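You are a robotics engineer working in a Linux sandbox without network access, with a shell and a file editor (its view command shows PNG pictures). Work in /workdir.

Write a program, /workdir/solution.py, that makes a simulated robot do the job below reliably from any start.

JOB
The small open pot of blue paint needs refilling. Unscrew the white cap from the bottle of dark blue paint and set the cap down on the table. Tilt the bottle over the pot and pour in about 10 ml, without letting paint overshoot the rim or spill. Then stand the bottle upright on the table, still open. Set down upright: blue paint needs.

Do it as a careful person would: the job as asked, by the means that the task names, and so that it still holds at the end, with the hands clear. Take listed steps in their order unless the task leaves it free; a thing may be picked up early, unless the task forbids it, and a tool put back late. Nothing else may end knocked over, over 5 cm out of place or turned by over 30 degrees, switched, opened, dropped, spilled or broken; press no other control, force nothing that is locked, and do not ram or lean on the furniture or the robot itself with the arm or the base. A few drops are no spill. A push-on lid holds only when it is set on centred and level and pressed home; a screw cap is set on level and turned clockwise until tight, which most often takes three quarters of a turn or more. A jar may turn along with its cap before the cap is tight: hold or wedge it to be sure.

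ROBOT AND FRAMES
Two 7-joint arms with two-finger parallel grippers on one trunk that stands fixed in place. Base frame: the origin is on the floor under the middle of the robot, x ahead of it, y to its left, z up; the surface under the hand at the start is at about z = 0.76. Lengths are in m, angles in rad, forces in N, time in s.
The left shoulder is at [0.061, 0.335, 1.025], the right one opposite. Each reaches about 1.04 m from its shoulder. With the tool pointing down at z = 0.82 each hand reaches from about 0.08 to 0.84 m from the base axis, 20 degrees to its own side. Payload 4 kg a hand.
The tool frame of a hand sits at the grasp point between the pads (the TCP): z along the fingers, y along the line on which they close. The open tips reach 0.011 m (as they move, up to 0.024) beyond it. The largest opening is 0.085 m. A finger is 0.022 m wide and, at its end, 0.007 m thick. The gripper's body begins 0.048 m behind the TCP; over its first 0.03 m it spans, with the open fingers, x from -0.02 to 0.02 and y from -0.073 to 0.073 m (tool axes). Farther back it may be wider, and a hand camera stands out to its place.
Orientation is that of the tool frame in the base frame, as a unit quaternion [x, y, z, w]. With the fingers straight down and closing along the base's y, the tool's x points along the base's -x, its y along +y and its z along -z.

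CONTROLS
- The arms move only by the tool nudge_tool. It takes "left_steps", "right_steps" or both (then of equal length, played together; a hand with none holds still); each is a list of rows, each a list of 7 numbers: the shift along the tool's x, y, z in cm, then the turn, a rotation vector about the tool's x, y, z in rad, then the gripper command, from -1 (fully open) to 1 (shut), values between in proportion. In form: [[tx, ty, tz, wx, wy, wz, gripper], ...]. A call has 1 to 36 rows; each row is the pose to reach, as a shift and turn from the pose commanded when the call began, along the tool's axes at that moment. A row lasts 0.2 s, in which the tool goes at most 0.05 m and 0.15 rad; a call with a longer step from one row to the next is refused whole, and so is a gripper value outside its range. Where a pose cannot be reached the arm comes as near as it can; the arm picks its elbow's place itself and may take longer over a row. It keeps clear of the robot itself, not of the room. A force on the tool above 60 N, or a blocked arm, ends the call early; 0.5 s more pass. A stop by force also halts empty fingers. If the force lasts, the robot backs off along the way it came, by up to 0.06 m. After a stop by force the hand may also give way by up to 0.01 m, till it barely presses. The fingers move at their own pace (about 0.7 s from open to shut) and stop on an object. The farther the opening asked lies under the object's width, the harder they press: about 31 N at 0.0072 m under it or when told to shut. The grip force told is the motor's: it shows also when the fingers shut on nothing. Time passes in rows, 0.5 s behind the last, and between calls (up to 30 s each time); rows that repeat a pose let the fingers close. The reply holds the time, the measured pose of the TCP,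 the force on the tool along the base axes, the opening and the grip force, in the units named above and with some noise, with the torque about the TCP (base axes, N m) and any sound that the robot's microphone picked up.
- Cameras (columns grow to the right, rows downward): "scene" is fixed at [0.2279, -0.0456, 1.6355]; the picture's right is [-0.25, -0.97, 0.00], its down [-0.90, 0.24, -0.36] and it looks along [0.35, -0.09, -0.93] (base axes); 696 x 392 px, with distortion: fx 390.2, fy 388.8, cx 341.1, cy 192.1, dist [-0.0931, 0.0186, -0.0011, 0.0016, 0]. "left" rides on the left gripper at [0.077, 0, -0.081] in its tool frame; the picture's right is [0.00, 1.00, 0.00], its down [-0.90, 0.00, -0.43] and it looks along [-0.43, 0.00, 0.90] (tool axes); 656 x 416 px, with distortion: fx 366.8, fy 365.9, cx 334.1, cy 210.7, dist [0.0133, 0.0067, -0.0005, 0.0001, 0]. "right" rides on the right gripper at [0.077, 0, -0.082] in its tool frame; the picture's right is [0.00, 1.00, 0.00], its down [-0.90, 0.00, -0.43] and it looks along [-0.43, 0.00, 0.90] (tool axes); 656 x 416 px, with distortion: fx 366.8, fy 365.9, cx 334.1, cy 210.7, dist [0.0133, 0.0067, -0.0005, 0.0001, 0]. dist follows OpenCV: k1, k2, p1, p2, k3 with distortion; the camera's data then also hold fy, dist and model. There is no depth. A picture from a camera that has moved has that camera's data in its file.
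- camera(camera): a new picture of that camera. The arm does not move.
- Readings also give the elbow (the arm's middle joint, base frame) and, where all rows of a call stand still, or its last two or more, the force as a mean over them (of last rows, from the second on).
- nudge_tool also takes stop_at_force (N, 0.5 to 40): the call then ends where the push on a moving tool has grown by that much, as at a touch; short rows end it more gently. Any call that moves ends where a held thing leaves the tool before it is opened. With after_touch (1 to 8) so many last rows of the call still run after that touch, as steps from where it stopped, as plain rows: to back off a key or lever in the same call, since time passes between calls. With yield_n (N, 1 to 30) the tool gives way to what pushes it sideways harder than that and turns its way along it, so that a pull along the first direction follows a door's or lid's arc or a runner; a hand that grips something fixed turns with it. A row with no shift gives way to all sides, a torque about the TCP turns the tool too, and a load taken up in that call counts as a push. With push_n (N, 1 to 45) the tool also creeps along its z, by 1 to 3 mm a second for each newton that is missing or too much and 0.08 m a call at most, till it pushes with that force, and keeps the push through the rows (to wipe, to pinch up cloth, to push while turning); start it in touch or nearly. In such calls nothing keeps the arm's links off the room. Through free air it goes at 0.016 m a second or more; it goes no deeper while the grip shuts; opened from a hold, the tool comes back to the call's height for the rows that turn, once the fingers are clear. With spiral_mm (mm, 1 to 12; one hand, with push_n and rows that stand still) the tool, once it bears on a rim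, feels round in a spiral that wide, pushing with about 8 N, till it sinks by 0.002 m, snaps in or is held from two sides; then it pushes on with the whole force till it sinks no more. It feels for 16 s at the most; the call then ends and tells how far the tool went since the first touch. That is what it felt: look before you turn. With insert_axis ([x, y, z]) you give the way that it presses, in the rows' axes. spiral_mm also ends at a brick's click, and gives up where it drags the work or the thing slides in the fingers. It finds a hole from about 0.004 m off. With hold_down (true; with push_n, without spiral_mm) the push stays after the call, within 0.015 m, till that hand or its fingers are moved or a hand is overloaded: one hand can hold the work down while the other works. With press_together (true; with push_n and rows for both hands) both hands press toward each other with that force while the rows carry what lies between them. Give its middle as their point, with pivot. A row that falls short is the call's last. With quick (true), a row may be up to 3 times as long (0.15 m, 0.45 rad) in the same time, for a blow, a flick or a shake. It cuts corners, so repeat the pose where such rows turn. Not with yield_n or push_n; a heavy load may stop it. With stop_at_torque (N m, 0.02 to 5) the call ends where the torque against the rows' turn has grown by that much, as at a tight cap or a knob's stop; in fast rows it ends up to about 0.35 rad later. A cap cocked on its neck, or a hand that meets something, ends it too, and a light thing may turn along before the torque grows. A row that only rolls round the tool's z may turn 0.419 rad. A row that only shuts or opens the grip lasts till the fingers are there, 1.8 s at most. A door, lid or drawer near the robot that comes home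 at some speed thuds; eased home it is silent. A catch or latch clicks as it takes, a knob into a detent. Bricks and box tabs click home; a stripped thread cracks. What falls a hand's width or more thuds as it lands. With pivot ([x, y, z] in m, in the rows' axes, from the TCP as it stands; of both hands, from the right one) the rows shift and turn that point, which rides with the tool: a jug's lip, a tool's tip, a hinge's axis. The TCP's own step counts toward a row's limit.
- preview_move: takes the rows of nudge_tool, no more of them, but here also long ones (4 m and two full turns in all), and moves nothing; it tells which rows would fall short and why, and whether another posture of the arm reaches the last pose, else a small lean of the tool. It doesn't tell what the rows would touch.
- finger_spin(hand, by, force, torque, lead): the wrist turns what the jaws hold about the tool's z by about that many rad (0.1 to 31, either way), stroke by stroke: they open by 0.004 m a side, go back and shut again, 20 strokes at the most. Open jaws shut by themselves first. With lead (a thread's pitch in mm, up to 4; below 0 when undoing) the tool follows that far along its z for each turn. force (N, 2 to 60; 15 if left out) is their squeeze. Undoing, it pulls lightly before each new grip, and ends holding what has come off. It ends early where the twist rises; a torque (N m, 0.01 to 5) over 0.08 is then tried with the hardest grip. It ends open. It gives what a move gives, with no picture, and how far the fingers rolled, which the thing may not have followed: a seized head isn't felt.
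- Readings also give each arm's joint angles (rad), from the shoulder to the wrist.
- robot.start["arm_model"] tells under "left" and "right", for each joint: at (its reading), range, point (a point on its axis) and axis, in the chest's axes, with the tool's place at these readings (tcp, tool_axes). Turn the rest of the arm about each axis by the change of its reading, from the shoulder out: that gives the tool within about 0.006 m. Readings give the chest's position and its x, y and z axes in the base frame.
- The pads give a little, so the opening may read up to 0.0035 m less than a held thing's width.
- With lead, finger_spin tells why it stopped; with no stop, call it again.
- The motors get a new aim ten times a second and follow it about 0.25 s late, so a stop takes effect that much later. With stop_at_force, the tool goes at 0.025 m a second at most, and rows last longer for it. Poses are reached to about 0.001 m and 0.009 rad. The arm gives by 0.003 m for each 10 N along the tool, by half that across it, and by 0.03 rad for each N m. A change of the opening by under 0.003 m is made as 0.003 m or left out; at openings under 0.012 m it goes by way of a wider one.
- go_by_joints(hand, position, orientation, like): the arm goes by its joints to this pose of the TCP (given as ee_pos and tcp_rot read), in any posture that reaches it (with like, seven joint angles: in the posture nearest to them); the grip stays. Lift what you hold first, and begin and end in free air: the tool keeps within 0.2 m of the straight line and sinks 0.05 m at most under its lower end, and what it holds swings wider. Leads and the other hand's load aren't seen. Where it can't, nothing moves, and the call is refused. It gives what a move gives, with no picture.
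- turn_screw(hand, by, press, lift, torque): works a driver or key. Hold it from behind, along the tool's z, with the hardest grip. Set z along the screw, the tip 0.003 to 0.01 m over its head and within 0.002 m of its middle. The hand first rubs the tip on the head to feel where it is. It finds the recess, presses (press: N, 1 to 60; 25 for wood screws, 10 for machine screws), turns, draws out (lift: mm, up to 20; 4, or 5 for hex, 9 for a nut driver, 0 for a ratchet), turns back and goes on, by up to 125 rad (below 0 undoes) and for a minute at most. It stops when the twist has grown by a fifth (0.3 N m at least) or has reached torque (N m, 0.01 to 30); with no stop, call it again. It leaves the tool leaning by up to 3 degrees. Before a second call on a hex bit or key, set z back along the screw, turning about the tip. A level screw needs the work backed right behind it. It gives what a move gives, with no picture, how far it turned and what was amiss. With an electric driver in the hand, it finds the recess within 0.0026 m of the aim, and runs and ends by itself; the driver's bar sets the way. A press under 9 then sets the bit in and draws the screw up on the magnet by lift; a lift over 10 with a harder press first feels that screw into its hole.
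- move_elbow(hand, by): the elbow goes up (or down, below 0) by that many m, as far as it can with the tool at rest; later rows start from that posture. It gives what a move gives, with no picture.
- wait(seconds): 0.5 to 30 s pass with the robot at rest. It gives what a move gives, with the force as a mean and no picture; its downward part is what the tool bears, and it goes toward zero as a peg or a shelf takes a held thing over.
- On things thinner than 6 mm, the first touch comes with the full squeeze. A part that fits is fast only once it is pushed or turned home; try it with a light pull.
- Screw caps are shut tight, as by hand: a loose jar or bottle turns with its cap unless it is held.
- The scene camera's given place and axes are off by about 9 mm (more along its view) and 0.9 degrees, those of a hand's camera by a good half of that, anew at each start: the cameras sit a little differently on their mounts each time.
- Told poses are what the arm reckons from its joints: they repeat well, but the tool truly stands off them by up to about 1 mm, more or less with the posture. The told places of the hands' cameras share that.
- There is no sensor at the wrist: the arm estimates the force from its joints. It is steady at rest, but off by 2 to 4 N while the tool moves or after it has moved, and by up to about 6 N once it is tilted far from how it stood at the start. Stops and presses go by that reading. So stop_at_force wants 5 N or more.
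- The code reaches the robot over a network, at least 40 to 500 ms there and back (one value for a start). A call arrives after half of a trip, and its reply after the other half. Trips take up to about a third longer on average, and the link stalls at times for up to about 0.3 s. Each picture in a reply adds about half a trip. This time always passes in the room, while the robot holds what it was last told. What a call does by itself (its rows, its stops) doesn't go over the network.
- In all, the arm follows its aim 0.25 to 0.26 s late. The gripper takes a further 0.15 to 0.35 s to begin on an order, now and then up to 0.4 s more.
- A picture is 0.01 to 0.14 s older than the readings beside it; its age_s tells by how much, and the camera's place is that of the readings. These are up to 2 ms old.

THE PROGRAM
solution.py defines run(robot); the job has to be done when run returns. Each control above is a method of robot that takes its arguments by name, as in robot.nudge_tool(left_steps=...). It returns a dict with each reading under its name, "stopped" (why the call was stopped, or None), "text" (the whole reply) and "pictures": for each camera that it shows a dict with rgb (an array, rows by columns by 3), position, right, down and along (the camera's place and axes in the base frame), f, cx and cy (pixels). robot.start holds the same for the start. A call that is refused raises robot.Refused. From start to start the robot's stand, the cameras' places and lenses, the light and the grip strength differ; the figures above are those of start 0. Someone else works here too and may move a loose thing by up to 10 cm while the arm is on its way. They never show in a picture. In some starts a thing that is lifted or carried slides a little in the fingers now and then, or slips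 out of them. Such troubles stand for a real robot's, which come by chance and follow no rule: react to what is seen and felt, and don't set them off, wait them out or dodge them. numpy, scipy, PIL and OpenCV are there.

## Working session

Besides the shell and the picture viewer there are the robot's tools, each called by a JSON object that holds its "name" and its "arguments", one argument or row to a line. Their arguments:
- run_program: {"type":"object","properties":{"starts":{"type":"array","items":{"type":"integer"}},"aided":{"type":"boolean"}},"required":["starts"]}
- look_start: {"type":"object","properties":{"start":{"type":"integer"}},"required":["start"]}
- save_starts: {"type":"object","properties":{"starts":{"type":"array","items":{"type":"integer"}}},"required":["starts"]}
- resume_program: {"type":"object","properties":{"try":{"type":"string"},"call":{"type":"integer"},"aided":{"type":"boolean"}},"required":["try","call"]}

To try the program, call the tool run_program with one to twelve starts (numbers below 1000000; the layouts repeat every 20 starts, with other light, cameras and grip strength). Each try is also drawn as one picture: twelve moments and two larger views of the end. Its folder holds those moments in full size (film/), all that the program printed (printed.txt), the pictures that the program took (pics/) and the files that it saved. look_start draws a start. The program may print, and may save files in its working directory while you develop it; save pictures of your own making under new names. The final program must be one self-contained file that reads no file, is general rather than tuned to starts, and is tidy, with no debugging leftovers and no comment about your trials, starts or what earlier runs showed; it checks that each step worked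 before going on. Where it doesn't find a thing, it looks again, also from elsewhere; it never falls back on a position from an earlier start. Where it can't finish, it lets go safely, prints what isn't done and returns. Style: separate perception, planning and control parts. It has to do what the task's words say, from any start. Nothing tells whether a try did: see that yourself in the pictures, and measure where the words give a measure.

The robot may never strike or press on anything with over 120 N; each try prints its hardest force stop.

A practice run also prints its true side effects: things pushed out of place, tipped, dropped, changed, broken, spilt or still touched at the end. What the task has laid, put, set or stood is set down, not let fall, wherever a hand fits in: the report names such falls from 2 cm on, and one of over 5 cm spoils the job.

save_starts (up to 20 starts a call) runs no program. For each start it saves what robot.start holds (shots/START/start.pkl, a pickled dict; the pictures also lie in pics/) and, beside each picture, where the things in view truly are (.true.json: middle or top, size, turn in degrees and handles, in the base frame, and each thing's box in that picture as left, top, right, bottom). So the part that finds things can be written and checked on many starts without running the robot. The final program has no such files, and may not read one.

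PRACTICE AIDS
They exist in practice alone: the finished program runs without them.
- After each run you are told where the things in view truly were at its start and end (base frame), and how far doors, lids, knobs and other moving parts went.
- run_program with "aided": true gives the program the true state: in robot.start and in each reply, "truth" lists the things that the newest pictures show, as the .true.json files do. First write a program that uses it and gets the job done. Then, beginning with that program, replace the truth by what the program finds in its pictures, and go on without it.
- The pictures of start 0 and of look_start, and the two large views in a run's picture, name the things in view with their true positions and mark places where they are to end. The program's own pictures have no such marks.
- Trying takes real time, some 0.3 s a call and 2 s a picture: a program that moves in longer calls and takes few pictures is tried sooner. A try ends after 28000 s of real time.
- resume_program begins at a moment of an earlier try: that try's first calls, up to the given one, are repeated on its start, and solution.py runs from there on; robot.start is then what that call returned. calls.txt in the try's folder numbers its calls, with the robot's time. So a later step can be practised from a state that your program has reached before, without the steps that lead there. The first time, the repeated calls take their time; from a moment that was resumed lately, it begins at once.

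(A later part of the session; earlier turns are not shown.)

View /workdir/runs/007_start1/film.png

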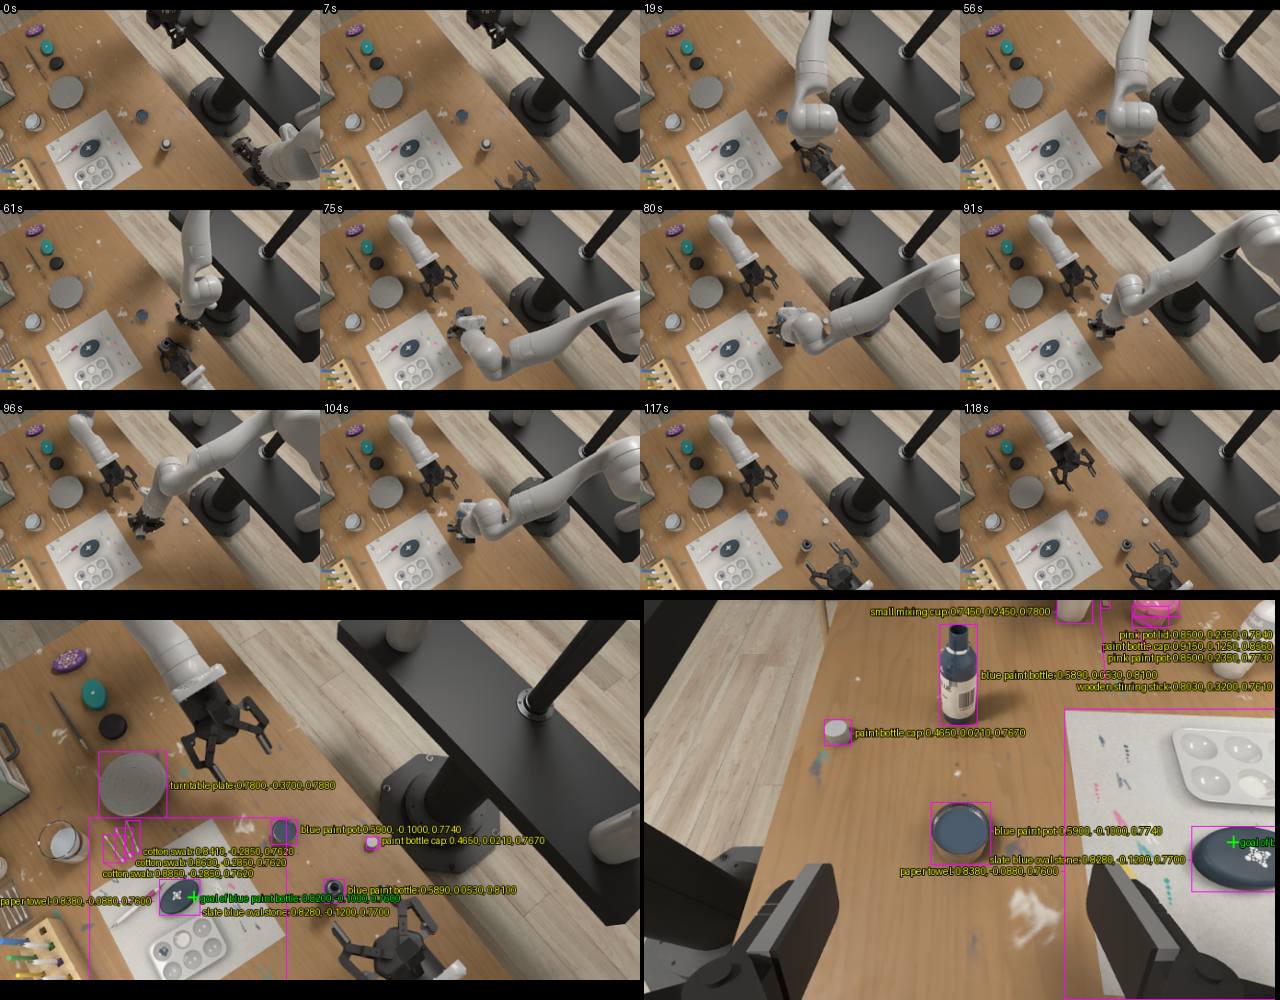

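```bash
cd /workdir/dev && wc -l *.py && cat p0_head.py p1_see.py
```

```text
   54 devwrap.py
   17 e1.py
   20 e2.py
   18 e3.py
   23 e4.py
   19 e5.py
   20 ev.py
   44 kin.py
   62 lib0.py
   14 mo.py
   99 p0_head.py
  338 p1_see.py
  146 p2_plan.py
  318 p3_ctl.py
    8 t1.py
   38 t2.py
   12 t3.py
   14 t4.py
   15 t5.py
   11 t6.py
   12 t7.py
   15 t8.py
    5 t9.py
   30 vis0.py
 1352 total
"""Refill the small pot of blue paint from the bottle of dark blue paint.

The left hand takes the bottle from the side and keeps it throughout. The right hand unscrews
the cap, sets it down, and then holds its camera on the pot, so that the pour can be dosed by
the rise of the paint. Lengths are in m, angles in rad and volumes in ml.
"""
import itertools
from collections import namedtuple

import cv2
import numpy as np
from scipy.optimize import least_squares
from scipy.spatial.transform import Rotation

UP = np.array([0.0, 0.0, 1.0])
TABLE_Z = 0.76

# The robot.
SHOULDER = {"left": np.array([0.061, 0.335, 1.025]), "right": np.array([0.061, -0.335, 1.025])}
CAMERA_PLACE = np.array([0.077, 0.0, -0.081])   # in the tool frame
CAMERA_SQUINT = np.radians(25.5)                # between the camera's axis and the fingers
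FULL_OPENING = 0.085
WRIST_BEHIND = 0.31                             # from the TCP to the wrist's bend
SHUT_TIP_REACH = 0.024                          # of nearly shut fingers beyond the TCP

# The things, with heights counted from their own foot.
BOTTLE_RADIUS, BOTTLE_HEIGHT, NECK_RADIUS = 0.017, 0.100, 0.008
CAP_RADIUS, CAP_HEIGHT, CAP_SEAT = 0.0113, 0.015, 0.088
POT_RADIUS, POT_BORE, POT_HEIGHT = 0.024, 0.0226, 0.028

DOSE = 10.0


# ------------------------------------------------------------------------------ geometry

class Pose(namedtuple("Pose", "at axes")):
    """A frame: its origin, and its axes as the columns of a matrix."""

    def place(self, points):
        return self.at + np.asarray(points) @ self.axes.T

    def local(self, points):
        return (np.asarray(points) - self.at) @ self.axes

    def carry(self, other):
        return Pose(self.place(other.at), self.axes @ other.axes)

    def inverse(self):
        return Pose(-self.at @ self.axes, self.axes.T)

    def shifted(self, by):
        return Pose(self.at + by, self.axes)

    def gap_to(self, other):
        """The distance and the angle between the two frames."""
        return norm(other.at - self.at), norm(turn_between(self.axes, other.axes))

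    def toward(self, other, part):
        return Pose(self.at + part * (other.at - self.at),
                    turn(part * turn_between(self.axes, other.axes)) @ self.axes)


def norm(vectors):
    return np.linalg.norm(vectors, axis=-1)


def turn(rotation_vector):
    return Rotation.from_rotvec(rotation_vector).as_matrix()


def turn_between(first, second):
    return Rotation.from_matrix(second @ first.T).as_rotvec()


def heading(azimuth):
    return np.stack([np.cos(azimuth), np.sin(azimuth), np.zeros_like(azimuth)], axis=-1)


def bearing(vector):
    return float(np.arctan2(vector[1], vector[0]))


def on_table(xy):
    return np.array([xy[0], xy[1], TABLE_Z])


def standing(xy):
    return Pose(on_table(xy), np.eye(3))


def paint_radius(level):
    """The radius of the paint's surface in the slightly tapered pot."""
    return POT_BORE - 0.095 * (POT_HEIGHT - level)


def paint_between(low, high):
    return 1e6 * np.pi * paint_radius((low + high) / 2) ** 2 * (high - low)


# ---------------------------------------------------------------------------- perception

class View:
    """A picture with its camera model and its colours sorted into wood, pale and blue."""

    def __init__(self, picture, mount_error=np.zeros(3)):
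        axes = np.column_stack([picture["right"], picture["down"], picture["along"]])
        self.camera = Pose(np.asarray(picture["position"]) + axes @ mount_error, axes)
        self.focal = np.array([picture["f"], picture.get("fy", picture["f"])])
        self.centre = np.array([picture["cx"], picture["cy"]])
        self.dist = np.asarray(picture.get("dist", np.zeros(5)), float)
        self.size = np.array(picture["rgb"].shape[1::-1])

        self.log = np.log(cv2.GaussianBlur(picture["rgb"].astype(np.float32), (0, 0), 0.8) + 6)
        red, green, blue = cv2.split(self.log)
        warm = blue - red < -0.3
        wood = np.median(self.log[warm], axis=0) if warm.mean() > 0.02 else np.array([5, 4.8, 4.48])
        # Measured against the table's wood, so that a colour cast drops out: 0 on wood,
        # about 0.5 on white or grey, about 0.85 on the paint.
        self.blueness = blue - red - np.float32(wood[2] - wood[0])
        greenness = green - red - (wood[1] - wood[0])
        light = green - wood[1]
        self.wood = (abs(self.blueness) < 0.14) & (abs(greenness) < 0.1) & (light > -0.9)
        self.pale = (self.blueness > 0.15) & (self.blueness < 0.7) & (light > -0.45)
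        self.white = self.pale & (self.blueness > 0.36) & (light > 0.05)
        self.blue = ((self.blueness > 0.66) & (self.blueness < 1.4) & (light > -1.4)
                     & (light < 0.25) & (abs(greenness / (abs(self.blueness) + 1e-6) - 0.46) < 0.16))

    def project(self, points):
        local = self.camera.local(points)
        x, y = np.moveaxis(local[..., :2] / np.maximum(local[..., 2:], 1e-3), -1, 0)
        k1, k2, p1, p2, k3 = self.dist
        r2 = np.minimum(x * x + y * y, 2.0)
        gain = 1 + r2 * (k1 + r2 * (k2 + r2 * k3))
        bent = [x * gain + 2 * p1 * x * y + p2 * (r2 + 2 * x * x),
                y * gain + p1 * (r2 + 2 * y * y) + 2 * p2 * x * y]
        return np.stack(bent, axis=-1) * self.focal + self.centre

    def rays(self, pixels):
        flat = (np.reshape(pixels, (-1, 1, 2)) - self.centre) / self.focal
        flat = cv2.undistortPoints(flat, np.eye(3), self.dist).reshape(-1, 2)
        return np.column_stack([flat, np.ones(len(flat))]) @ self.camera.axes.T

    def at_height(self, rays, height):
        """Where the rays pass that height over the table, as x and y."""
        eye = self.camera.at
        return eye[:2] + rays[:, :2] * (TABLE_Z + height - eye[2]) / np.minimum(rays[:, 2:], -1e-3)

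    def shows(self, pixels):
        return np.all((pixels > 1) & (pixels < self.size - 2), axis=-1)

    @staticmethod
    def sample(image, pixels):
        """Reads the image at an array of pixels of shape (m, n, 2)."""
        return cv2.remap(np.asarray(image, np.float32), pixels.astype(np.float32), None,
                         cv2.INTER_LINEAR, borderMode=cv2.BORDER_REPLICATE)

    def blobs(self, mask, least_area):
        """The middles and areas of the mask's patches, the largest first."""
        _, _, stats, middles = cv2.connectedComponentsWithStats(mask.astype(np.uint8))
        patches = sorted(zip(middles[1:], stats[1:, cv2.CC_STAT_AREA]), key=lambda p: -p[1])
        return [patch for patch in patches if patch[1] >= least_area][:12]


class Lathe(namedtuple("Lathe", "profile rings")):
    """A round solid: its profile as (height, radius) and its edges as (height, radius, side).

    The side is 1 for the half of an edge that faces the eye, -1 for the other, 0 for both.
    """

    def outline(self, eye):
        """The visible edges in the solid's own frame, as points and tangents."""
        azimuth, away = bearing(eye), max(norm(eye[:2]), 1e-6)
        points, tangents = [], []
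        for (low, first), (high, last) in zip(self.profile, self.profile[1:]):
            slope = (last - first) / (high - low)
            for height in np.arange(low + 0.0007, high, 0.0016):
                radius = first + slope * (height - low)
                cosine = (radius - slope * (height - eye[2])) / away
                for side in (1, -1) if abs(cosine) < 0.95 else ():
                    out = heading(azimuth + side * np.arccos(cosine))
                    points.append(radius * out + height * UP)
                    tangents.append(slope * out + UP)
        for height, radius, side in self.rings:
            for angle in np.radians(np.arange(6, 360, 12)):
                if side * np.cos(angle) >= 0:
                    points.append(radius * heading(azimuth + angle) + height * UP)
                    tangents.append(heading(azimuth + angle + np.pi / 2))
        return np.array(points), np.array(tangents)


class OpenFingers:
    """The edges of the fully open pads that the hand's own camera sees, in the tool frame."""
    EDGES = np.array([[[6, 42.5, 11], [-6, 42.5, 11]], [[-11, 42.5, 5], [-11, 42.5, -12]],
                      [[11, 44.0, 6], [11, 44.0, -22]], [[11, 50.0, 6], [11, 50.0, -22]],
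                      [[10.5, 43.5, 9.3], [10.5, 48.5, 9.3]]]) / 1000

    def outline(self, eye):
        edges = np.concatenate([self.EDGES, self.EDGES * [1, -1, 1]])
        points = np.linspace(edges[:, 0], edges[:, 1], 8)
        along = edges[:, 1] - edges[:, 0]
        tangents = np.broadcast_to(along / norm(along)[:, None], points.shape)
        return points.reshape(-1, 3), tangents.reshape(-1, 3)


SHOULDER_PROFILE = [(0.072, BOTTLE_RADIUS), (0.077, 0.0155), (0.081, 0.0128)]
LABEL = (0.013, 0.060)
CAPPED_BOTTLE = Lathe(
    [(0.004, BOTTLE_RADIUS), *SHOULDER_PROFILE, (CAP_SEAT, CAP_RADIUS), (CAP_SEAT + 0.014, CAP_RADIUS)],
    [(LABEL[0], BOTTLE_RADIUS, 1), (LABEL[1], BOTTLE_RADIUS, 1), (CAP_SEAT, CAP_RADIUS, 1),
     (CAP_SEAT + CAP_HEIGHT, CAP_RADIUS - 0.0004, 0)])
OPEN_BOTTLE = Lathe(
    [(0.062, BOTTLE_RADIUS), *SHOULDER_PROFILE, (CAP_SEAT, NECK_RADIUS), (BOTTLE_HEIGHT, NECK_RADIUS)],
    [(LABEL[1], BOTTLE_RADIUS, 1), (BOTTLE_HEIGHT, NECK_RADIUS, -1),
     (BOTTLE_HEIGHT, NECK_RADIUS - 0.0012, 0)])
LOOSE_CAP = Lathe([(0.0, CAP_RADIUS), (0.014, CAP_RADIUS)],
                  [(0.0, CAP_RADIUS, 1), (CAP_HEIGHT, CAP_RADIUS - 0.0004, 0)])


def edge_strengths(view, solid, pose_of, middle, spans, grid):
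    """For each grid point round the middle, how sharp an edge each outline point lies on."""
    pose = pose_of(middle)
    points, tangents = solid.outline(pose.local(view.camera.at))
    pixels = view.project(pose.place(points))
    along = view.project(pose.place(points + 1e-4 * tangents)) - pixels
    across = along[:, ::-1] * [1, -1] / np.maximum(norm(along), 1e-9)[:, None]
    swings = np.array([10 * (view.project(pose_of(middle + 0.1 * span).place(points)) - pixels)
                       for span in np.diag(spans)])
    stride = np.median(norm(swings), axis=1).max() * (grid[1, -1] - grid[0, -1])
    reach = max(1.3, 0.45 * stride) * across
    tried = pixels + np.tensordot(grid, swings, 1)
    step = norm(view.sample(view.log, tried + reach) - view.sample(view.log, tried - reach))
    return step / (step + 0.25) * view.shows(tried)


def fit_edges(views, solid, pose_of, spans):
    """Finds the parameters, each within its span of zero, whose pose lays the solid's outline
    on the pictures' edges. Gives them with the share of the outline that lies on an edge."""
    spans = np.array(spans, float)

    def search(middle, scale, count):
        grid = np.array(list(itertools.product(np.linspace(-1, 1, count), repeat=len(spans))))
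        strengths = np.concatenate([edge_strengths(view, solid, pose_of, middle, scale * spans, grid)
                                    for view in views], axis=1)
        order = np.argsort(-strengths.mean(axis=1))
        return middle + grid[order] * scale * spans, strengths[order[0]]

    seeds = [np.zeros(len(spans))]
    for seed in search(seeds[0], 1.0, 15)[0][:200]:
        if len(seeds) < 5 and all(abs((seed - other) / spans).max() > 0.2 for other in seeds):
            seeds.append(seed)
    fits = []
    for seed in seeds:
        for scale in (0.2, 0.05):
            ranked, strength = search(seed, scale, 9)
            seed = ranked[0]
        fits.append((strength.mean(), seed, float(np.mean(strength > 0.3))))
    return max(fits, key=lambda fit: fit[0])[1:]


def measure_mount_error(picture, tool):
    """How far the camera sits off its told place, in its own axes, judged by the open fingers."""
    view = View(picture)
    shift, support = fit_edges([view], OpenFingers(), lambda p: tool.shifted(view.camera.axes @ p),
                               [0.008] * 3)
    return -shift if support > 0.6 else None


def fit_standing(views, solid, xy, span):
    shift, support = fit_edges(views, solid, lambda p: standing(xy + p), [span] * 2)
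    return xy + shift, support


def band_masks(view, pose, bands):
    """For a stack of (low, high, radius) bands seen from above, the pixels that show each."""
    canvas = np.zeros(view.size[::-1], np.uint8)
    ring = heading(np.linspace(0, 2 * np.pi, 24))
    for number, (low, high, radius) in enumerate(bands, 1):
        rims = np.concatenate([radius * ring + low * UP, radius * ring + high * UP])
        hull = cv2.convexHull(np.round(view.project(pose.place(rims))).astype(np.int32))
        cv2.fillConvexPoly(canvas, hull, number)
    return [canvas == number for number in range(1, len(bands) + 1)]


def share(colour, region):
    return float(colour[region].mean()) if region.sum() >= 15 else None


def bottle_likeness(view, xy):
    """How well the colours there are a blue shoulder under a white cap, over a pale label."""
    label, _, shoulder, cap = band_masks(view, standing(xy), [
        (*LABEL, BOTTLE_RADIUS), (LABEL[1], 0.072, BOTTLE_RADIUS), (0.072, 0.078, 0.015),
        (0.084, CAP_SEAT + CAP_HEIGHT, CAP_RADIUS)])
    shares = [share(view.blue, shoulder), share(view.pale, cap)]
    if None in shares:
        return 0.0
    return min(*shares, 1 - (share(view.blue, label) or 0.0))


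def find_bottle(view):
    """The capped bottle's place on the table as (xy, merit), or None."""
    found = []
    for middle, _ in view.blobs(view.blue, 60):
        guess = view.at_height(view.rays(middle), 0.074)[0]
        if not within_work_area(guess):
            continue
        guess += 0.008 * heading(bearing(guess - view.camera.at[:2]))[:2]
        xy, support = fit_standing([view], CAPPED_BOTTLE, guess, 0.018)
        likeness = bottle_likeness(view, xy)
        if support > 0.6 and support * likeness > 0.45:
            found.append((xy, support * likeness))
    return max(found, key=lambda f: f[1], default=None)


def within_work_area(xy):
    return 0.2 < xy[0] < 0.95 and abs(xy[1]) < 0.6


def blue_ends(view, lines):
    """Where the blue first ends along each line of pixels, as a part of its length, else nan."""
    values = cv2.GaussianBlur(view.sample(view.blueness, lines), (7, 1), 1.5)
    inside = np.median(values[:, :4])
    steps = values.shape[1] - 1
    left = values < inside - 0.22
    first = np.argmax(left, axis=1)
    rows = np.arange(len(lines))
    before, after = values[rows, first - 1], values[rows, first]
    ends = (first - (inside - 0.22 - after) / np.maximum(before - after, 1e-6)) / steps
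    return np.where(left.any(axis=1) & (first > 0), ends, np.nan)


Pot = namedtuple("Pot", "xy level merit")


def fit_pot(view, middle):
    """Fits the pot to the blue patch round that pixel, which is the paint's surface as far as
    the rim lets it be seen. Gives None if the patch has another shape."""
    guess = view.at_height(view.rays(middle), 0.02)[0]
    scale = view.focal[0] / norm(view.camera.at - on_table(guess))
    spokes = 0.038 * scale * heading(np.linspace(0, 2 * np.pi, 72, endpoint=False))[:, :2]
    ends = blue_ends(view, middle + spokes[:, None] * np.linspace(0, 1, 160)[:, None])
    rays = view.rays((middle + spokes * ends[:, None])[np.isfinite(ends)].reshape(-1, 2)) \
        if np.isfinite(ends).sum() > 40 else None
    if rays is None:
        return None

    def misses(p):
        xy, level = p[:2] / 1000, p[2] / 1000
        paint = norm(view.at_height(rays, level) - xy) - paint_radius(level)
        rim = norm(view.at_height(rays, POT_HEIGHT) - xy) - POT_BORE
        return np.append(scale * np.maximum(paint, rim), 0.15 * (p[2] - 16))

    rough = least_squares(misses, np.append(1000 * guess, 16), loss="soft_l1", max_nfev=15)
    fit = least_squares(misses, rough.x, loss="cauchy", f_scale=0.7, max_nfev=15)
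    merit = np.sum(abs(fit.fun[:-1]) < max(1.3, 0.0009 * scale)) / len(spokes)
    level = fit.x[2] / 1000
    return Pot(fit.x[:2] / 1000, level, merit) if merit > 0.6 and 0.003 < level < 0.03 else None


def find_pot(view):
    pots = []
    for middle, area in view.blobs(view.blue, 150):
        xy = view.at_height(view.rays(middle), 0.02)[0]
        true_area = area * (view.camera.local(on_table(xy))[2] / view.focal[0]) ** 2
        if within_work_area(xy) and 2e-4 < true_area < 2.2e-3:
            pots.append(fit_pot(view, middle))
    return max(filter(None, pots), key=lambda pot: pot.merit, default=None)


def read_level(view, xy):
    """The paint's height on the pot's far wall, or None where it doesn't show clearly."""
    far = heading(bearing(xy - view.camera.at[:2]) + np.radians(np.linspace(-50, 50, 41)))
    heights = np.linspace(0.006, POT_HEIGHT + 0.002, 120)
    wall = on_table(xy) + far[:, None] * paint_radius(heights)[:, None] + heights[:, None] * UP
    levels = heights[0] + np.ptp(heights) * blue_ends(view, view.project(wall))
    if np.isfinite(levels).mean() < 0.6:
        return None
    agreeing = abs(levels - np.nanmedian(levels)) < 0.0007
    return float(levels[agreeing].mean()) if agreeing.mean() > 0.5 else None


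def find_loose_cap(view, near, radius):
    """The place of a cap that stands on the table within that radius, or None."""
    found = []
    for middle, area in view.blobs(view.white, 100):
        guess = view.at_height(view.rays(middle), 0.01)[0]
        true_area = area * (view.camera.local(on_table(guess))[2] / view.focal[0]) ** 2
        if norm(guess - near) < radius and 1.5e-4 < true_area < 1.1e-3:
            xy, support = fit_standing([view], LOOSE_CAP, guess, 0.008)
            body, = band_masks(view, standing(xy), [(0, CAP_HEIGHT, CAP_RADIUS)])
            if support > 0.5 and (share(view.pale, body) or 0) > 0.7:
                found.append((xy, support))
    return max(found, key=lambda f: f[1], default=(None,))[0]


def measure_grip(view, tool, grip):
    """The open bottle's pose in the holding tool's frame, searched round the given one.

    Between the pads it can shift in their plane and swing about their normal."""
    mouth = grip.place(BOTTLE_HEIGHT * UP)

    def slid(p):
        swing = turn([0, p[2], 0])
        return Pose(mouth + [p[0], 0, p[1]] + swing @ (grip.at - mouth), swing @ grip.axes)

    rough = slid(fit_edges([view], OPEN_BOTTLE, lambda p: tool.carry(slid(p)), [0.012, 0.012, 0.2])[0])
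    shift, support = fit_edges([view], OPEN_BOTTLE, lambda p: tool.carry(rough.shifted(p)), [0.0015] * 3)
    return rough.shifted(shift), support


class TableMap:
    """Which parts of the table were seen to be bare wood."""
    CELL = 0.005

    def __init__(self):
        x, y = np.meshgrid(np.arange(0.15, 1.0, self.CELL), np.arange(-0.6, 0.7, self.CELL), indexing="ij")
        self.cells = np.stack([x, y, np.full_like(x, TABLE_Z)], axis=-1)
        self.bare = np.zeros(x.shape, bool)

    def add(self, view):
        pixels = view.project(self.cells)
        near = norm(self.cells - view.camera.at) < 0.65
        wood = (view.sample(view.wood, pixels) > 0.7) & view.shows(pixels) & near
        self.bare |= cv2.morphologyEx(wood.astype(np.uint8), cv2.MORPH_OPEN, np.ones((3, 3))) > 0

    def unknown(self):
        """The cells not seen to be bare, without small specks of paint."""
        return cv2.morphologyEx((~self.bare).astype(np.uint8), cv2.MORPH_OPEN, np.ones((3, 3))) > 0

    def clutter(self):
        """The unknown cells behind the table's front edge."""
        return self.unknown() & (np.cumsum(self.bare, axis=0) > 0)

    def room(self):
        """Each cell's distance from the nearest one not known to be bare."""
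        return self.CELL * cv2.distanceTransform((~self.unknown()).astype(np.uint8), cv2.DIST_L2, 5)
```

```bash
cd /workdir/dev && cat p2_plan.py p3_ctl.py devwrap.py build.sh ev.py mo.py
```

```text
# ------------------------------------------------------------------------------ planning

HOLD_HEIGHT = 0.04              # of the holding hand's TCP over the bottle's foot
HOLD_PITCH = np.radians(10)     # lifts the wrist off the table
CAP_OVERHANG = 0.0025           # of the cap below the finger tips, so that it lands first
CARRY_GAP = 0.02                # under the carried bottle and the hand that holds it
LIP_GAP = 0.02                  # between the pot's rim and the bottle's lip
LIP_SHORT = 0.003               # of the pot's middle, as the stream may arc forward
DRY_TILT, STEEPEST_TILT = np.radians(50), np.radians(125)


def hand_axes(azimuth, pitch):
    """Fingers along the azimuth and pitched down, closing level, with the camera on top."""
    z = np.cos(pitch) * heading(azimuth) - np.sin(pitch) * UP
    x = np.sin(pitch) * heading(azimuth) + np.cos(pitch) * UP
    return np.column_stack([x, np.cross(z, x), z])


def from_above(xy, height, azimuth=np.pi):
    return Pose(on_table(xy) + height * UP, hand_axes(azimuth, np.pi / 2))


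def from_the_side(xy, azimuth, back=0.0, up=0.0):
    return Pose(on_table(xy) - back * heading(azimuth) + (HOLD_HEIGHT + up) * UP,
                hand_axes(azimuth, HOLD_PITCH))


def upright(xy, azimuth, height=0.0):
    """The bottle's pose; its x axis is the way that the holding hand points."""
    return Pose(on_table(xy) + height * UP, turn(azimuth * UP))


def lookouts(side):
    """Poses from which a hand's camera covers the table in front of the robot."""
    sign = 1 if side == "left" else -1
    return [from_above((x, sign * y), height)
            for x, y, height in ((0.48, 0.14, 0.33), (0.60, 0.20, 0.28), (0.42, 0.28, 0.28))]


def distance_to_segment(points, first, last):
    along = last - first
    part = np.clip((points - first) @ along / max(along @ along, 1e-9), 0, 1)
    return norm(points - first - part[..., None] * along)


def rank_approaches(table, bottle, pot):
    """Azimuths from which the left hand may take the bottle, the freest first."""
    clutter = table.cells[table.clutter()][:, :2]

    def cost(azimuth):
        way = heading(azimuth)[:2]
        hand = bottle - 0.04 * way, bottle - 0.26 * way
        crowding = np.clip(0.09 - distance_to_segment(clutter, *hand), 0, None).sum()
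        near_pot = max(0.0, 0.105 - distance_to_segment(pot, bottle, hand[1]))
        stretch = norm(bottle - WRIST_BEHIND * way - SHOULDER["left"][:2])
        awkward = max(0.0, 0.36 - stretch, stretch - 0.66)
        return crowding + 300 * near_pot + 40 * awkward + 1.5 * abs(azimuth + np.pi / 2)

    return sorted(np.radians(np.arange(-130, -25, 10)), key=cost)


def rank_cap_places(table, bottle, azimuth, pot):
    """Bare places for the cap, out of the way of the bottle, its hand and the pot."""
    cells = table.cells[..., :2]
    hand_end = bottle - 0.35 * heading(azimuth)[:2]
    pouring_side = pot - 0.11 * heading(pour_azimuth(pot))[:2]
    margins = [table.room() - 0.035, norm(cells - pot) - 0.085,
               distance_to_segment(cells, bottle, hand_end) - 0.13,
               distance_to_segment(cells, bottle, pouring_side) - 0.09,
               distance_to_segment(cells, pot, pouring_side) - 0.07,
               0.68 - norm(cells - SHOULDER["right"][:2]), cells[..., 0] - 0.3]
    cost = norm(cells - bottle) + 20 * sum(np.clip(-margin, 0, None) for margin in margins)
    places = []
    for _ in range(4):
        places.append(cells[np.unravel_index(np.argmin(cost), cost.shape)])
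        cost[norm(cells - places[-1]) < 0.04] = np.inf
    return places


def gauge_pose(pot, azimuth):
    """The right hand's pose for looking over the pot's near rim at the paint's far edge."""
    dip, above_axis = np.radians(50), np.radians(9)
    eye = on_table(pot) + 0.018 * UP - 0.185 * hand_axes(azimuth, dip)[:, 2]
    axes = hand_axes(azimuth, dip + above_axis - CAMERA_SQUINT)
    return Pose(eye - axes @ CAMERA_PLACE, axes)


def pour_azimuth(pot):
    """Pouring across the left arm's reach keeps its wrist well inside its range."""
    return bearing(pot - SHOULDER["left"][:2]) - np.pi / 2


RIM = heading(np.linspace(0, 2 * np.pi, 16, endpoint=False))
BOTTLE_HULL = np.concatenate([radius * RIM + height * UP for height, radius in (
    (0, BOTTLE_RADIUS), (0.04, BOTTLE_RADIUS), *SHOULDER_PROFILE, (BOTTLE_HEIGHT, NECK_RADIUS))])
HAND_HULL = np.concatenate([
    np.array([[0.011, 0.026, 0.022], [0.014, 0.036, -0.005], [0.018, 0.06, -0.06]]) * [x, y, 1]
    for x in (1, -1) for y in (1, -1)] + [0.04 * RIM - 0.09 * UP, 0.047 * RIM - 0.2 * UP])


def clear_tool_pose(bottle, grip, pot):
    """The tool's pose for that pose of the bottle, raised clear of the table and the pot."""
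    tool = bottle.carry(grip.inverse())
    points = np.concatenate([bottle.place(BOTTLE_HULL), tool.place(HAND_HULL)])
    floor = np.interp(norm(points[:, :2] - pot) - POT_RADIUS, [0.008, 0.03], [POT_HEIGHT + 0.009, CARRY_GAP])
    return tool.shifted(max(0.0, np.max(TABLE_Z + floor - points[:, 2])) * UP)


def carry_path(first, last, grip, pot):
    """Tool poses that take the bottle from one pose to another."""
    return [clear_tool_pose(first.toward(last, part), grip, pot) for part in np.linspace(0, 1, 13)]


class Pouring(namedtuple("Pouring", "pot azimuth lean")):
    """A way to pour: toward the azimuth, with the hand leaning that far from straight above."""

    def bottle_pose(self, tilt):
        way = heading(self.azimuth)
        axes = turn(tilt * np.cross(UP, way)) @ turn((self.azimuth + self.lean) * UP)
        lip = NECK_RADIUS * heading(-self.lean) + BOTTLE_HEIGHT * UP
        aim = on_table(self.pot) - LIP_SHORT * way + (POT_HEIGHT + LIP_GAP) * UP
        return Pose(aim - axes @ lip, axes)

    def path(self, first, last, grip):
        """Tool poses that tilt the bottle about its lip, the first tilt left out."""
        count = max(1, int(np.ceil(abs(last - first) / np.radians(7))))
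        return [clear_tool_pose(self.bottle_pose(tilt), grip, self.pot)
                for tilt in np.linspace(first, last, count + 1)[1:]]


def rank_pourings(pot):
    return [Pouring(pot, pour_azimuth(pot) + np.radians(swing), np.radians(lean))
            for swing, lean in ((0, 18), (15, 10), (0, 32), (-15, 18), (25, 0), (15, 32), (0, 45))]


def steps_through(start, poses, stride, swing):
    """Poses one row apart along the straight ways from the start through the given poses."""
    steps = []
    for pose in poses:
        distance, angle = start.gap_to(pose)
        count = max(1, int(np.ceil(max(distance / stride, angle / swing))))
        steps += [start.toward(pose, (k + 1) / count) for k in range(count)]
        start = pose
    return steps


# ------------------------------------------------------------------------------- control

class Trouble(Exception):
    """A step that can't be brought off."""


class Hand:
    """One arm with its gripper and camera, moved by poses in the base frame."""
    MOST_ROWS = 36

    def __init__(self, robot, side, readings):
        self.robot, self.side, self.readings = robot, side, readings
        self.aim = self.pose
        self.opening = FULL_OPENING
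        self.mount_error = None

    @property
    def pose(self):
        return Pose(np.array(self.readings[self.side + "_ee_pos"], float),
                    Rotation.from_quat(self.readings[self.side + "_tcp_rot"]).as_matrix())

    @property
    def width(self):
        return self.readings[self.side + "_width"]

    def holds(self, radius):
        return self.opening == 0 and -0.005 < self.width - 2 * radius < 0.004

    def view(self, picture):
        """The picture as a view; while the fingers are open they serve to place the camera."""
        if self.mount_error is None and self.width > FULL_OPENING - 0.001:
            self.mount_error = measure_mount_error(picture, self.pose)
        return View(picture) if self.mount_error is None else View(picture, self.mount_error)

    def look(self):
        return self.view(self.robot.camera(camera=self.side)["pictures"][self.side])

    def rows(self, poses):
        command = 1 - 2 * self.opening / FULL_OPENING
        return {self.side + "_steps": [
            [*(100 * self.aim.local(pose.at)).tolist(),
             *(turn_between(self.aim.axes, pose.axes) @ self.aim.axes).tolist(), command]
            for pose in poses]}

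    def on_aim(self):
        distance, angle = self.pose.gap_to(self.aim)
        return distance < 0.0025 and angle < 0.025

    def can_reach(self, poses):
        reply = self.robot.preview_move(**self.rows(poses[-self.MOST_ROWS:]))
        return self.side + " hand would fall short" not in reply

    def move(self, *poses, stride=0.035, swing=0.14, **options):
        """Goes through the poses. Tells whether it came to the last one without a stop."""
        if not self.on_aim():
            self.aim = self.pose
        steps = steps_through(self.aim, poses, stride, swing)
        for first in range(0, len(steps), self.MOST_ROWS):
            part = steps[first:first + self.MOST_ROWS]
            reply = self.robot.nudge_tool(**self.rows(part), **options)
            self.readings.update(reply)
            self.aim = self.pose if reply["stopped"] else part[-1]
            distance, angle = self.pose.gap_to(self.aim)
            if reply["stopped"] or distance > 0.005 or angle > 0.05:
                return False
        return True

    def go(self, *poses, **options):
        if not (self.move(*poses, **options) or self.move(poses[-1], **options)):
            raise Trouble(f"the {self.side} hand can't get where it has to go")

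    def travel(self, pose, height):
        """Goes to the pose by a way that keeps at least that height over the table."""
        def raised(p):
            return p.shifted(max(0.0, TABLE_Z + height - p.at[2]) * UP)
        self.go(raised(self.aim), raised(pose), pose)

    def set_opening(self, opening):
        self.opening = opening
        self.move(self.aim)

    def lower_to_touch(self, depth):
        """Feels downward by that much at most. Tells whether it met something."""
        return not self.move(self.aim.shifted(-depth * UP), stride=0.0015, stop_at_force=6)

    def unscrew(self):
        """Turns what is between the fingers counterclockwise. Tells whether it came off."""
        reply = self.robot.finger_spin(hand=self.side, by=-4 * np.pi, force=30, torque=1.5, lead=-3)
        self.readings.update(reply)
        self.aim = self.pose
        came_off = "come off" in reply["text"]
        self.opening = 0 if came_off else self.width
        return came_off


class Refill:
    """The job, step by step."""

    def __init__(self, robot):
        self.robot = robot
        self.readings = dict(robot.start)
        self.left, self.right = (Hand(robot, side, self.readings) for side in ("left", "right"))
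        self.table = TableMap()
        self.bottle = self.pot = self.azimuth = self.grip = None
        self.pouring, self.tilt = None, 0.0
        self.first_level, self.poured = None, 0.0

    # Finding things.

    def search(self, find, hands, what):
        """Looks from where the hands are, and then from lookout after lookout."""
        for poses in [[None] * len(hands), *zip(*(lookouts(hand.side) for hand in hands))]:
            for hand, pose in zip(hands, poses):
                if pose is not None:
                    hand.travel(pose, 0.2)
                view = hand.look()
                self.table.add(view)
                found = find(view)
                if found is not None:
                    return found
        raise Trouble(f"the {what} is nowhere to be seen")

    def survey(self):
        views = [hand.view(self.robot.start["pictures"][hand.side]) for hand in (self.left, self.right)]
        for view in views:
            self.table.add(view)
        hands = [self.left, self.right]
        bottles, pots = filter(None, map(find_bottle, views)), filter(None, map(find_pot, views))
        self.bottle = (max(bottles, key=lambda b: b[1], default=None)
                       or self.search(find_bottle, hands, "bottle"))[0]
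        self.pot = (max(pots, key=lambda p: p.merit, default=None) or self.search(find_pot, hands, "pot")).xy

    # Taking the bottle.

    def choose_approach(self):
        for azimuth in rank_approaches(self.table, self.bottle, self.pot):
            if self.left.can_reach([from_the_side(self.bottle, azimuth, back, up)
                                    for back, up in ((0.13, 0.15), (0.12, 0.03), (0, 0))]):
                return azimuth
        raise Trouble("the bottle is out of reach")

    def close_in(self):
        """Brings the open left hand round the bottle, looking again at each stage.
        Tells whether the bottle stayed where it was expected."""
        stages = ((0.13, 0.15), (0.12, 0.03), (0.05, 0.01), (0.0, 0.0))
        for back, up in stages:
            pose = from_the_side(self.bottle, self.azimuth, back, up)
            if (back, up) == stages[0]:
                self.left.travel(pose, HOLD_HEIGHT + up)
            else:
                self.left.go(pose, stride=0.02)
            view = self.left.look()
            self.table.add(view)
            found = find_bottle(view)
            if found is None or norm(found[0] - self.bottle) > (0.02 if back else 0.006):
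                return False
            self.bottle = found[0]
        return True

    def withdraw_left(self):
        """Takes the open left hand straight back and then up."""
        back = self.left.aim.shifted(-0.06 * self.left.aim.axes[:, 2])
        self.left.go(back, back.shifted(max(0.0, TABLE_Z + 0.19 - back.at[2]) * UP), stride=0.02)

    def take_bottle(self):
        for _ in range(5):
            self.azimuth = self.choose_approach()
            if self.close_in():
                self.left.set_opening(0)
                if self.left.holds(BOTTLE_RADIUS):
                    ahead = self.left.pose.axes[:, 2] @ (on_table(self.bottle) + HOLD_HEIGHT * UP - self.left.pose.at)
                    self.bottle = self.left.pose.place([0, 0, ahead])[:2]
                    self.grip = self.left.pose.inverse().carry(upright(self.bottle, self.azimuth))
                    return
                self.left.set_opening(FULL_OPENING)
            self.withdraw_left()
            self.bottle = self.search(find_bottle, [self.left, self.right], "bottle")[0]
        raise Trouble("the bottle couldn't be gripped")

    # The cap.

    def held_bottle(self):
        return self.left.pose.carry(self.grip)

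    def remove_cap(self):
        right = self.right
        for _ in range(4):
            foot = self.held_bottle().at
            height = foot[2] - TABLE_Z + CAP_SEAT + CAP_OVERHANG + SHUT_TIP_REACH
            right.opening = 0.048
            right.travel(from_above(foot[:2], height + 0.04), height + 0.04)
            view = right.look()
            self.table.add(view)
            shift, support = fit_edges([view], CAPPED_BOTTLE,
                                       lambda p: Pose(foot + [*p, 0], np.eye(3)), [0.008] * 2)
            # Across the holding fingers the bottle's place is felt; along them it is seen.
            way = heading(self.azimuth)[:2]
            xy = foot[:2] + (way * (way @ shift) if support > 0.6 else 0)
            if not right.move(from_above(xy, height + 0.035), from_above(xy, height), stride=0.01, stop_at_force=10):
                continue
            right.set_opening(0)
            if right.holds(CAP_RADIUS) and right.unscrew():
                right.go(right.aim.shifted(0.022 * UP), stride=0.005)
                self.grip, support = measure_grip(self.left.look(), self.left.pose, self.grip)
                if right.holds(CAP_RADIUS) and support > 0.6:
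                    return
                raise Trouble("the cap was lost")
            right.set_opening(0.048)
        raise Trouble("the cap doesn't come off")

    def set_cap_down(self):
        right = self.right
        place = rank_cap_places(self.table, self.bottle, self.azimuth, self.pot)[0]
        resting = CAP_OVERHANG + SHUT_TIP_REACH
        right.travel(from_above(place, resting + 0.04), resting + 0.11)
        right.go(from_above(place, resting + 0.007), stride=0.01)
        right.lower_to_touch(0.016)
        right.set_opening(0.045)
        right.go(right.aim.shifted(0.06 * UP), stride=0.015)
        if find_loose_cap(right.look(), place, 0.02) is None:
            raise Trouble("the cap isn't where it was set down")

    # Pouring.

    def watch_pot(self):
        """Sets the right hand's camera on the pot, wherever that is now."""
        right = self.right
        right.opening = FULL_OPENING
        for _ in range(4):
            pose = gauge_pose(self.pot, np.pi / 2)
            right.travel(pose, 0.14)
            view = right.look()
            pot = find_pot(view) or self.search(find_pot, [right], "pot")
            stayed = norm(pot.xy - self.pot) < 0.015
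            self.pot = pot.xy
            level = read_level(view, pot.xy)
            if stayed and level is not None:
                self.first_level = level
                return
        raise Trouble("the paint's level in the pot can't be read")

    def bring_bottle_over_pot(self):
        start = self.held_bottle()
        for pouring in rank_pourings(self.pot):
            path = carry_path(start, pouring.bottle_pose(DRY_TILT), self.grip, self.pot)
            if self.left.can_reach(path + pouring.path(DRY_TILT, STEEPEST_TILT, self.grip)):
                self.pouring = pouring
                self.left.go(*path, stride=0.015)
                self.tilt = DRY_TILT
                return
        raise Trouble("the pot is out of reach")

    def tilt_to(self, tilt):
        self.left.go(*self.pouring.path(self.tilt, tilt, self.grip))
        self.tilt = tilt

    def gauge(self):
        view = self.right.look()
        level = read_level(view, self.pot)
        if level is None:
            raise Trouble("the paint's level in the pot can't be read")
        self.poured = paint_between(self.first_level, level)
        return self.poured

    def check_grip(self):
        grip, support = measure_grip(self.left.look(), self.left.pose, self.grip)
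        if support > 0.65:
            self.grip = grip

    def pour(self):
        self.bring_bottle_over_pot()
        self.check_grip()
        self.first_level = read_level(self.right.look(), self.pot)
        self.tilt_to(np.radians(60))
        before = 0.0
        for count in range(100):
            now = self.gauge()
            rate, before = now - before, now
            if now + 1.5 * rate > DOSE - 0.5:
                break
            if rate < 0.25:
                if self.tilt >= STEEPEST_TILT:
                    break
                if now < 0.3 and count % 3 == 0:
                    self.check_grip()
                self.tilt_to(self.tilt + np.radians(2))
        self.tilt_to(self.tilt - np.radians(25))
        self.gauge()
        self.robot.wait(seconds=3)
        self.gauge()

    def stand_bottle(self):
        left = self.left
        if self.tilt > DRY_TILT:
            self.tilt_to(DRY_TILT)
        left.go(*carry_path(self.held_bottle(), upright(self.bottle, self.azimuth), self.grip, self.pot), stride=0.015)
        self.check_grip()
        left.go(upright(self.bottle, self.azimuth, 0.005).carry(self.grip.inverse()), stride=0.005)
        left.lower_to_touch(0.014)
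        left.set_opening(FULL_OPENING)
        self.withdraw_left()
        self.right.go(self.right.aim.shifted(0.12 * UP))

    def run(self):
        self.survey()
        self.take_bottle()
        self.remove_cap()
        self.set_cap_down()
        self.watch_pot()
        self.pour()
        self.stand_bottle()


def run(robot):
    try:
        Refill(robot).run()
    except Trouble as trouble:
        print("Not done:", trouble)


# ---- development logging
import pickle as _pk, functools as _ft
np.set_printoptions(precision=1, suppress=True, linewidth=200)
class _Proxy:
    def __init__(s, r):
        s.r = r; s.start = r.start; s.Refused = r.Refused; s.n = 0; s.last = dict(r.start); s.tr = {}
        s.truth(r.start)
    def truth(s, rep):
        for t in rep.get('truth', []):
            if 'centre' not in t: continue
            k = t['name']
            if 'bottle cap' in k and t['centre'][0] > s.tr.get('x0', 9) + 0.25: continue
            if k == 'blue paint pot': s.tr.setdefault('x0', t['centre'][0])
            if k not in ('blue paint pot', 'blue paint bottle', 'paint bottle cap'): continue
            v = (tuple(t['centre']), t.get('tilt'))
            if s.tr.get(k) != v: print('      TRUE', k, *v); s.tr[k] = v
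    def __getattr__(s, name):
        def call(**kw):
            rep = getattr(s.r, name)(**kw); s.n += 1
            if name == 'camera':
                _pk.dump((rep['pictures'][kw['camera']], {k: v for k, v in {**s.last, **rep}.items() if k != 'pictures'}), open('c%03d.pkl' % s.n, 'wb'))
                print('#%d cam %s' % (s.n, kw['camera']))
            elif name == 'preview_move': print('#%d preview %s' % (s.n, rep['text'][:150]))
            else:
                s.last.update(rep); h = kw.get('hand') or ('right' if 'right_steps' in kw else 'left')
                print('#%d %s %s n=%d t=%.1f' % (s.n, name[:6], h, len(kw.get(h + '_steps', [])), rep['clock']), np.array(rep[h + '_ee_pos']) * 1000, 'w=%.1f' % (1000 * rep[h + '_width']), 'F', rep[h + '_force'], 'q', ' '.join('%.2f' % q for q in rep[h + '_joint angles']), (rep['stopped'] or '')[:110], [(k, v) for k, v in rep.items() if any(w in k for w in ('sound', 'heard', 'roll', 'stroke', 'short'))] or '')
            s.truth(rep)
            return rep
        return call
def _fmt(v):
    if isinstance(v, Pose): return 'mouth %s tiltx %.1f' % (1000 * v.place(0.1 * UP), np.degrees(np.arctan2(v.axes[2, 2], v.axes[0, 2])))
    if isinstance(v, np.ndarray): return str(v * 1000)
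    if isinstance(v, (tuple, list)): return '(' + ', '.join(map(_fmt, v)) + ')'
    return '%.4f' % v if isinstance(v, float) else str(v)
def _spy(f):
    @_ft.wraps(f)
    def g(*a, **k):
        out = f(*a, **k); print('   ', f.__name__, _fmt(out)); return out
    return g
for _n in 'measure_mount_error find_bottle find_pot read_level find_loose_cap measure_grip rank_cap_places'.split():
    if _n in globals(): globals()[_n] = _spy(globals()[_n])
def _step(f):
    def g(s, *a, **k):
        if f.__name__ != 'gauge': print('==', f.__name__)
        out = f(s, *a, **k)
        if f.__name__ == 'gauge': print('    GAUGE tilt %.1f poured %.2f' % (np.degrees(s.tilt), s.poured))
        return out
    return g
for _n in 'survey take_bottle remove_cap set_cap_down watch_pot pour stand_bottle gauge search'.split():
    if hasattr(Refill, _n): setattr(Refill, _n, _step(getattr(Refill, _n)))
_run = run
def run(robot): _run(_Proxy(robot))
cd /workdir/dev; cat p0_head.py p1_see.py p2_plan.py p3_ctl.py $1 > ../solution.py; python3 -m py_compile ../solution.py; rm -rf ../__pycache__
import pickle,json,time,glob,os,sys
exec(open('/workdir/dev/p0_head.py').read()+open('/workdir/dev/p1_see.py').read())
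np.set_printoptions(precision=1,suppress=True,linewidth=170)
def load(p): return pickle.load(open('/workdir/runs/'+p+'.pkl','rb'))
def tool(rd,h): return Pose(np.array(rd[h+'_ee_pos']),Rotation.from_quat(rd[h+'_tcp_rot']).as_matrix())
def start(i):
    s=pickle.load(open(f'/workdir/shots/{i}/start.pkl','rb')); T=json.load(open(f'/workdir/shots/{i}/pics/000_scene.true.json'))['things']
    g=lambda n:np.array([t for t in T if t['name']==n][0]['centre'][:2])
    return s,g('blue paint bottle'),g('blue paint pot')
def overlay(pic,view,solid,pose,size=None,sc=3,gain=1.3):
    P,_=solid.outline(pose.local(view.camera.at)); u=view.project(pose.place(P))
    m=(u.min(0)+u.max(0))/2; size=size or np.ptp(u,axis=0).max()*1.25
    k=420/size; M=np.array([[k,0,210-k*m[0]],[0,k,210-k*m[1]]])
    im=cv2.warpAffine(np.clip(pic['rgb'][:,:,::-1]*gain,0,255).astype(np.uint8),M,(420,420),flags=cv2.INTER_CUBIC)
    for q in u*k+M[:,2]: cv2.circle(im,(int(round(q[0])),int(round(q[1]))),1,(0,255,0),-1)
    return im
def sheet(ims,cols=3):
    ims=list(ims)
    while len(ims)%cols: ims.append(ims[0]*0)
    cv2.imwrite('/workdir/pics/z.png',np.vstack([np.hstack(ims[i:i+cols]) for i in range(0,len(ims),cols)]))
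import pickle,cv2,numpy as np,sys
d=sys.argv[1]; names=sys.argv[2].split(','); cols=int(sys.argv[3]) if len(sys.argv)>3 else 2
sc=float(sys.argv[4]) if len(sys.argv)>4 else 1
crop=[int(v) for v in sys.argv[5].split(',')] if len(sys.argv)>5 else None
ims=[]
for n in names:
    try: im=pickle.load(open(f'{d}/{n}.pkl','rb'))[0]['rgb'][:,:,::-1]
    except FileNotFoundError: im=cv2.imread(f'{d}/pics/{n}.png')
    im=cv2.resize(im,(656,416))
    if crop: im=im[crop[1]:crop[3],crop[0]:crop[2]]
    im=cv2.resize(im,None,fx=sc,fy=sc,interpolation=cv2.INTER_CUBIC if sc>1 else cv2.INTER_AREA)
    cv2.putText(im,n,(4,16),0,0.55,(0,255,255),1); ims.append(im)
while len(ims)%cols: ims.append(ims[0]*0)
cv2.imwrite('/workdir/pics/z.png',np.vstack([np.hstack(ims[i:i+cols]) for i in range(0,len(ims),cols)]))
```

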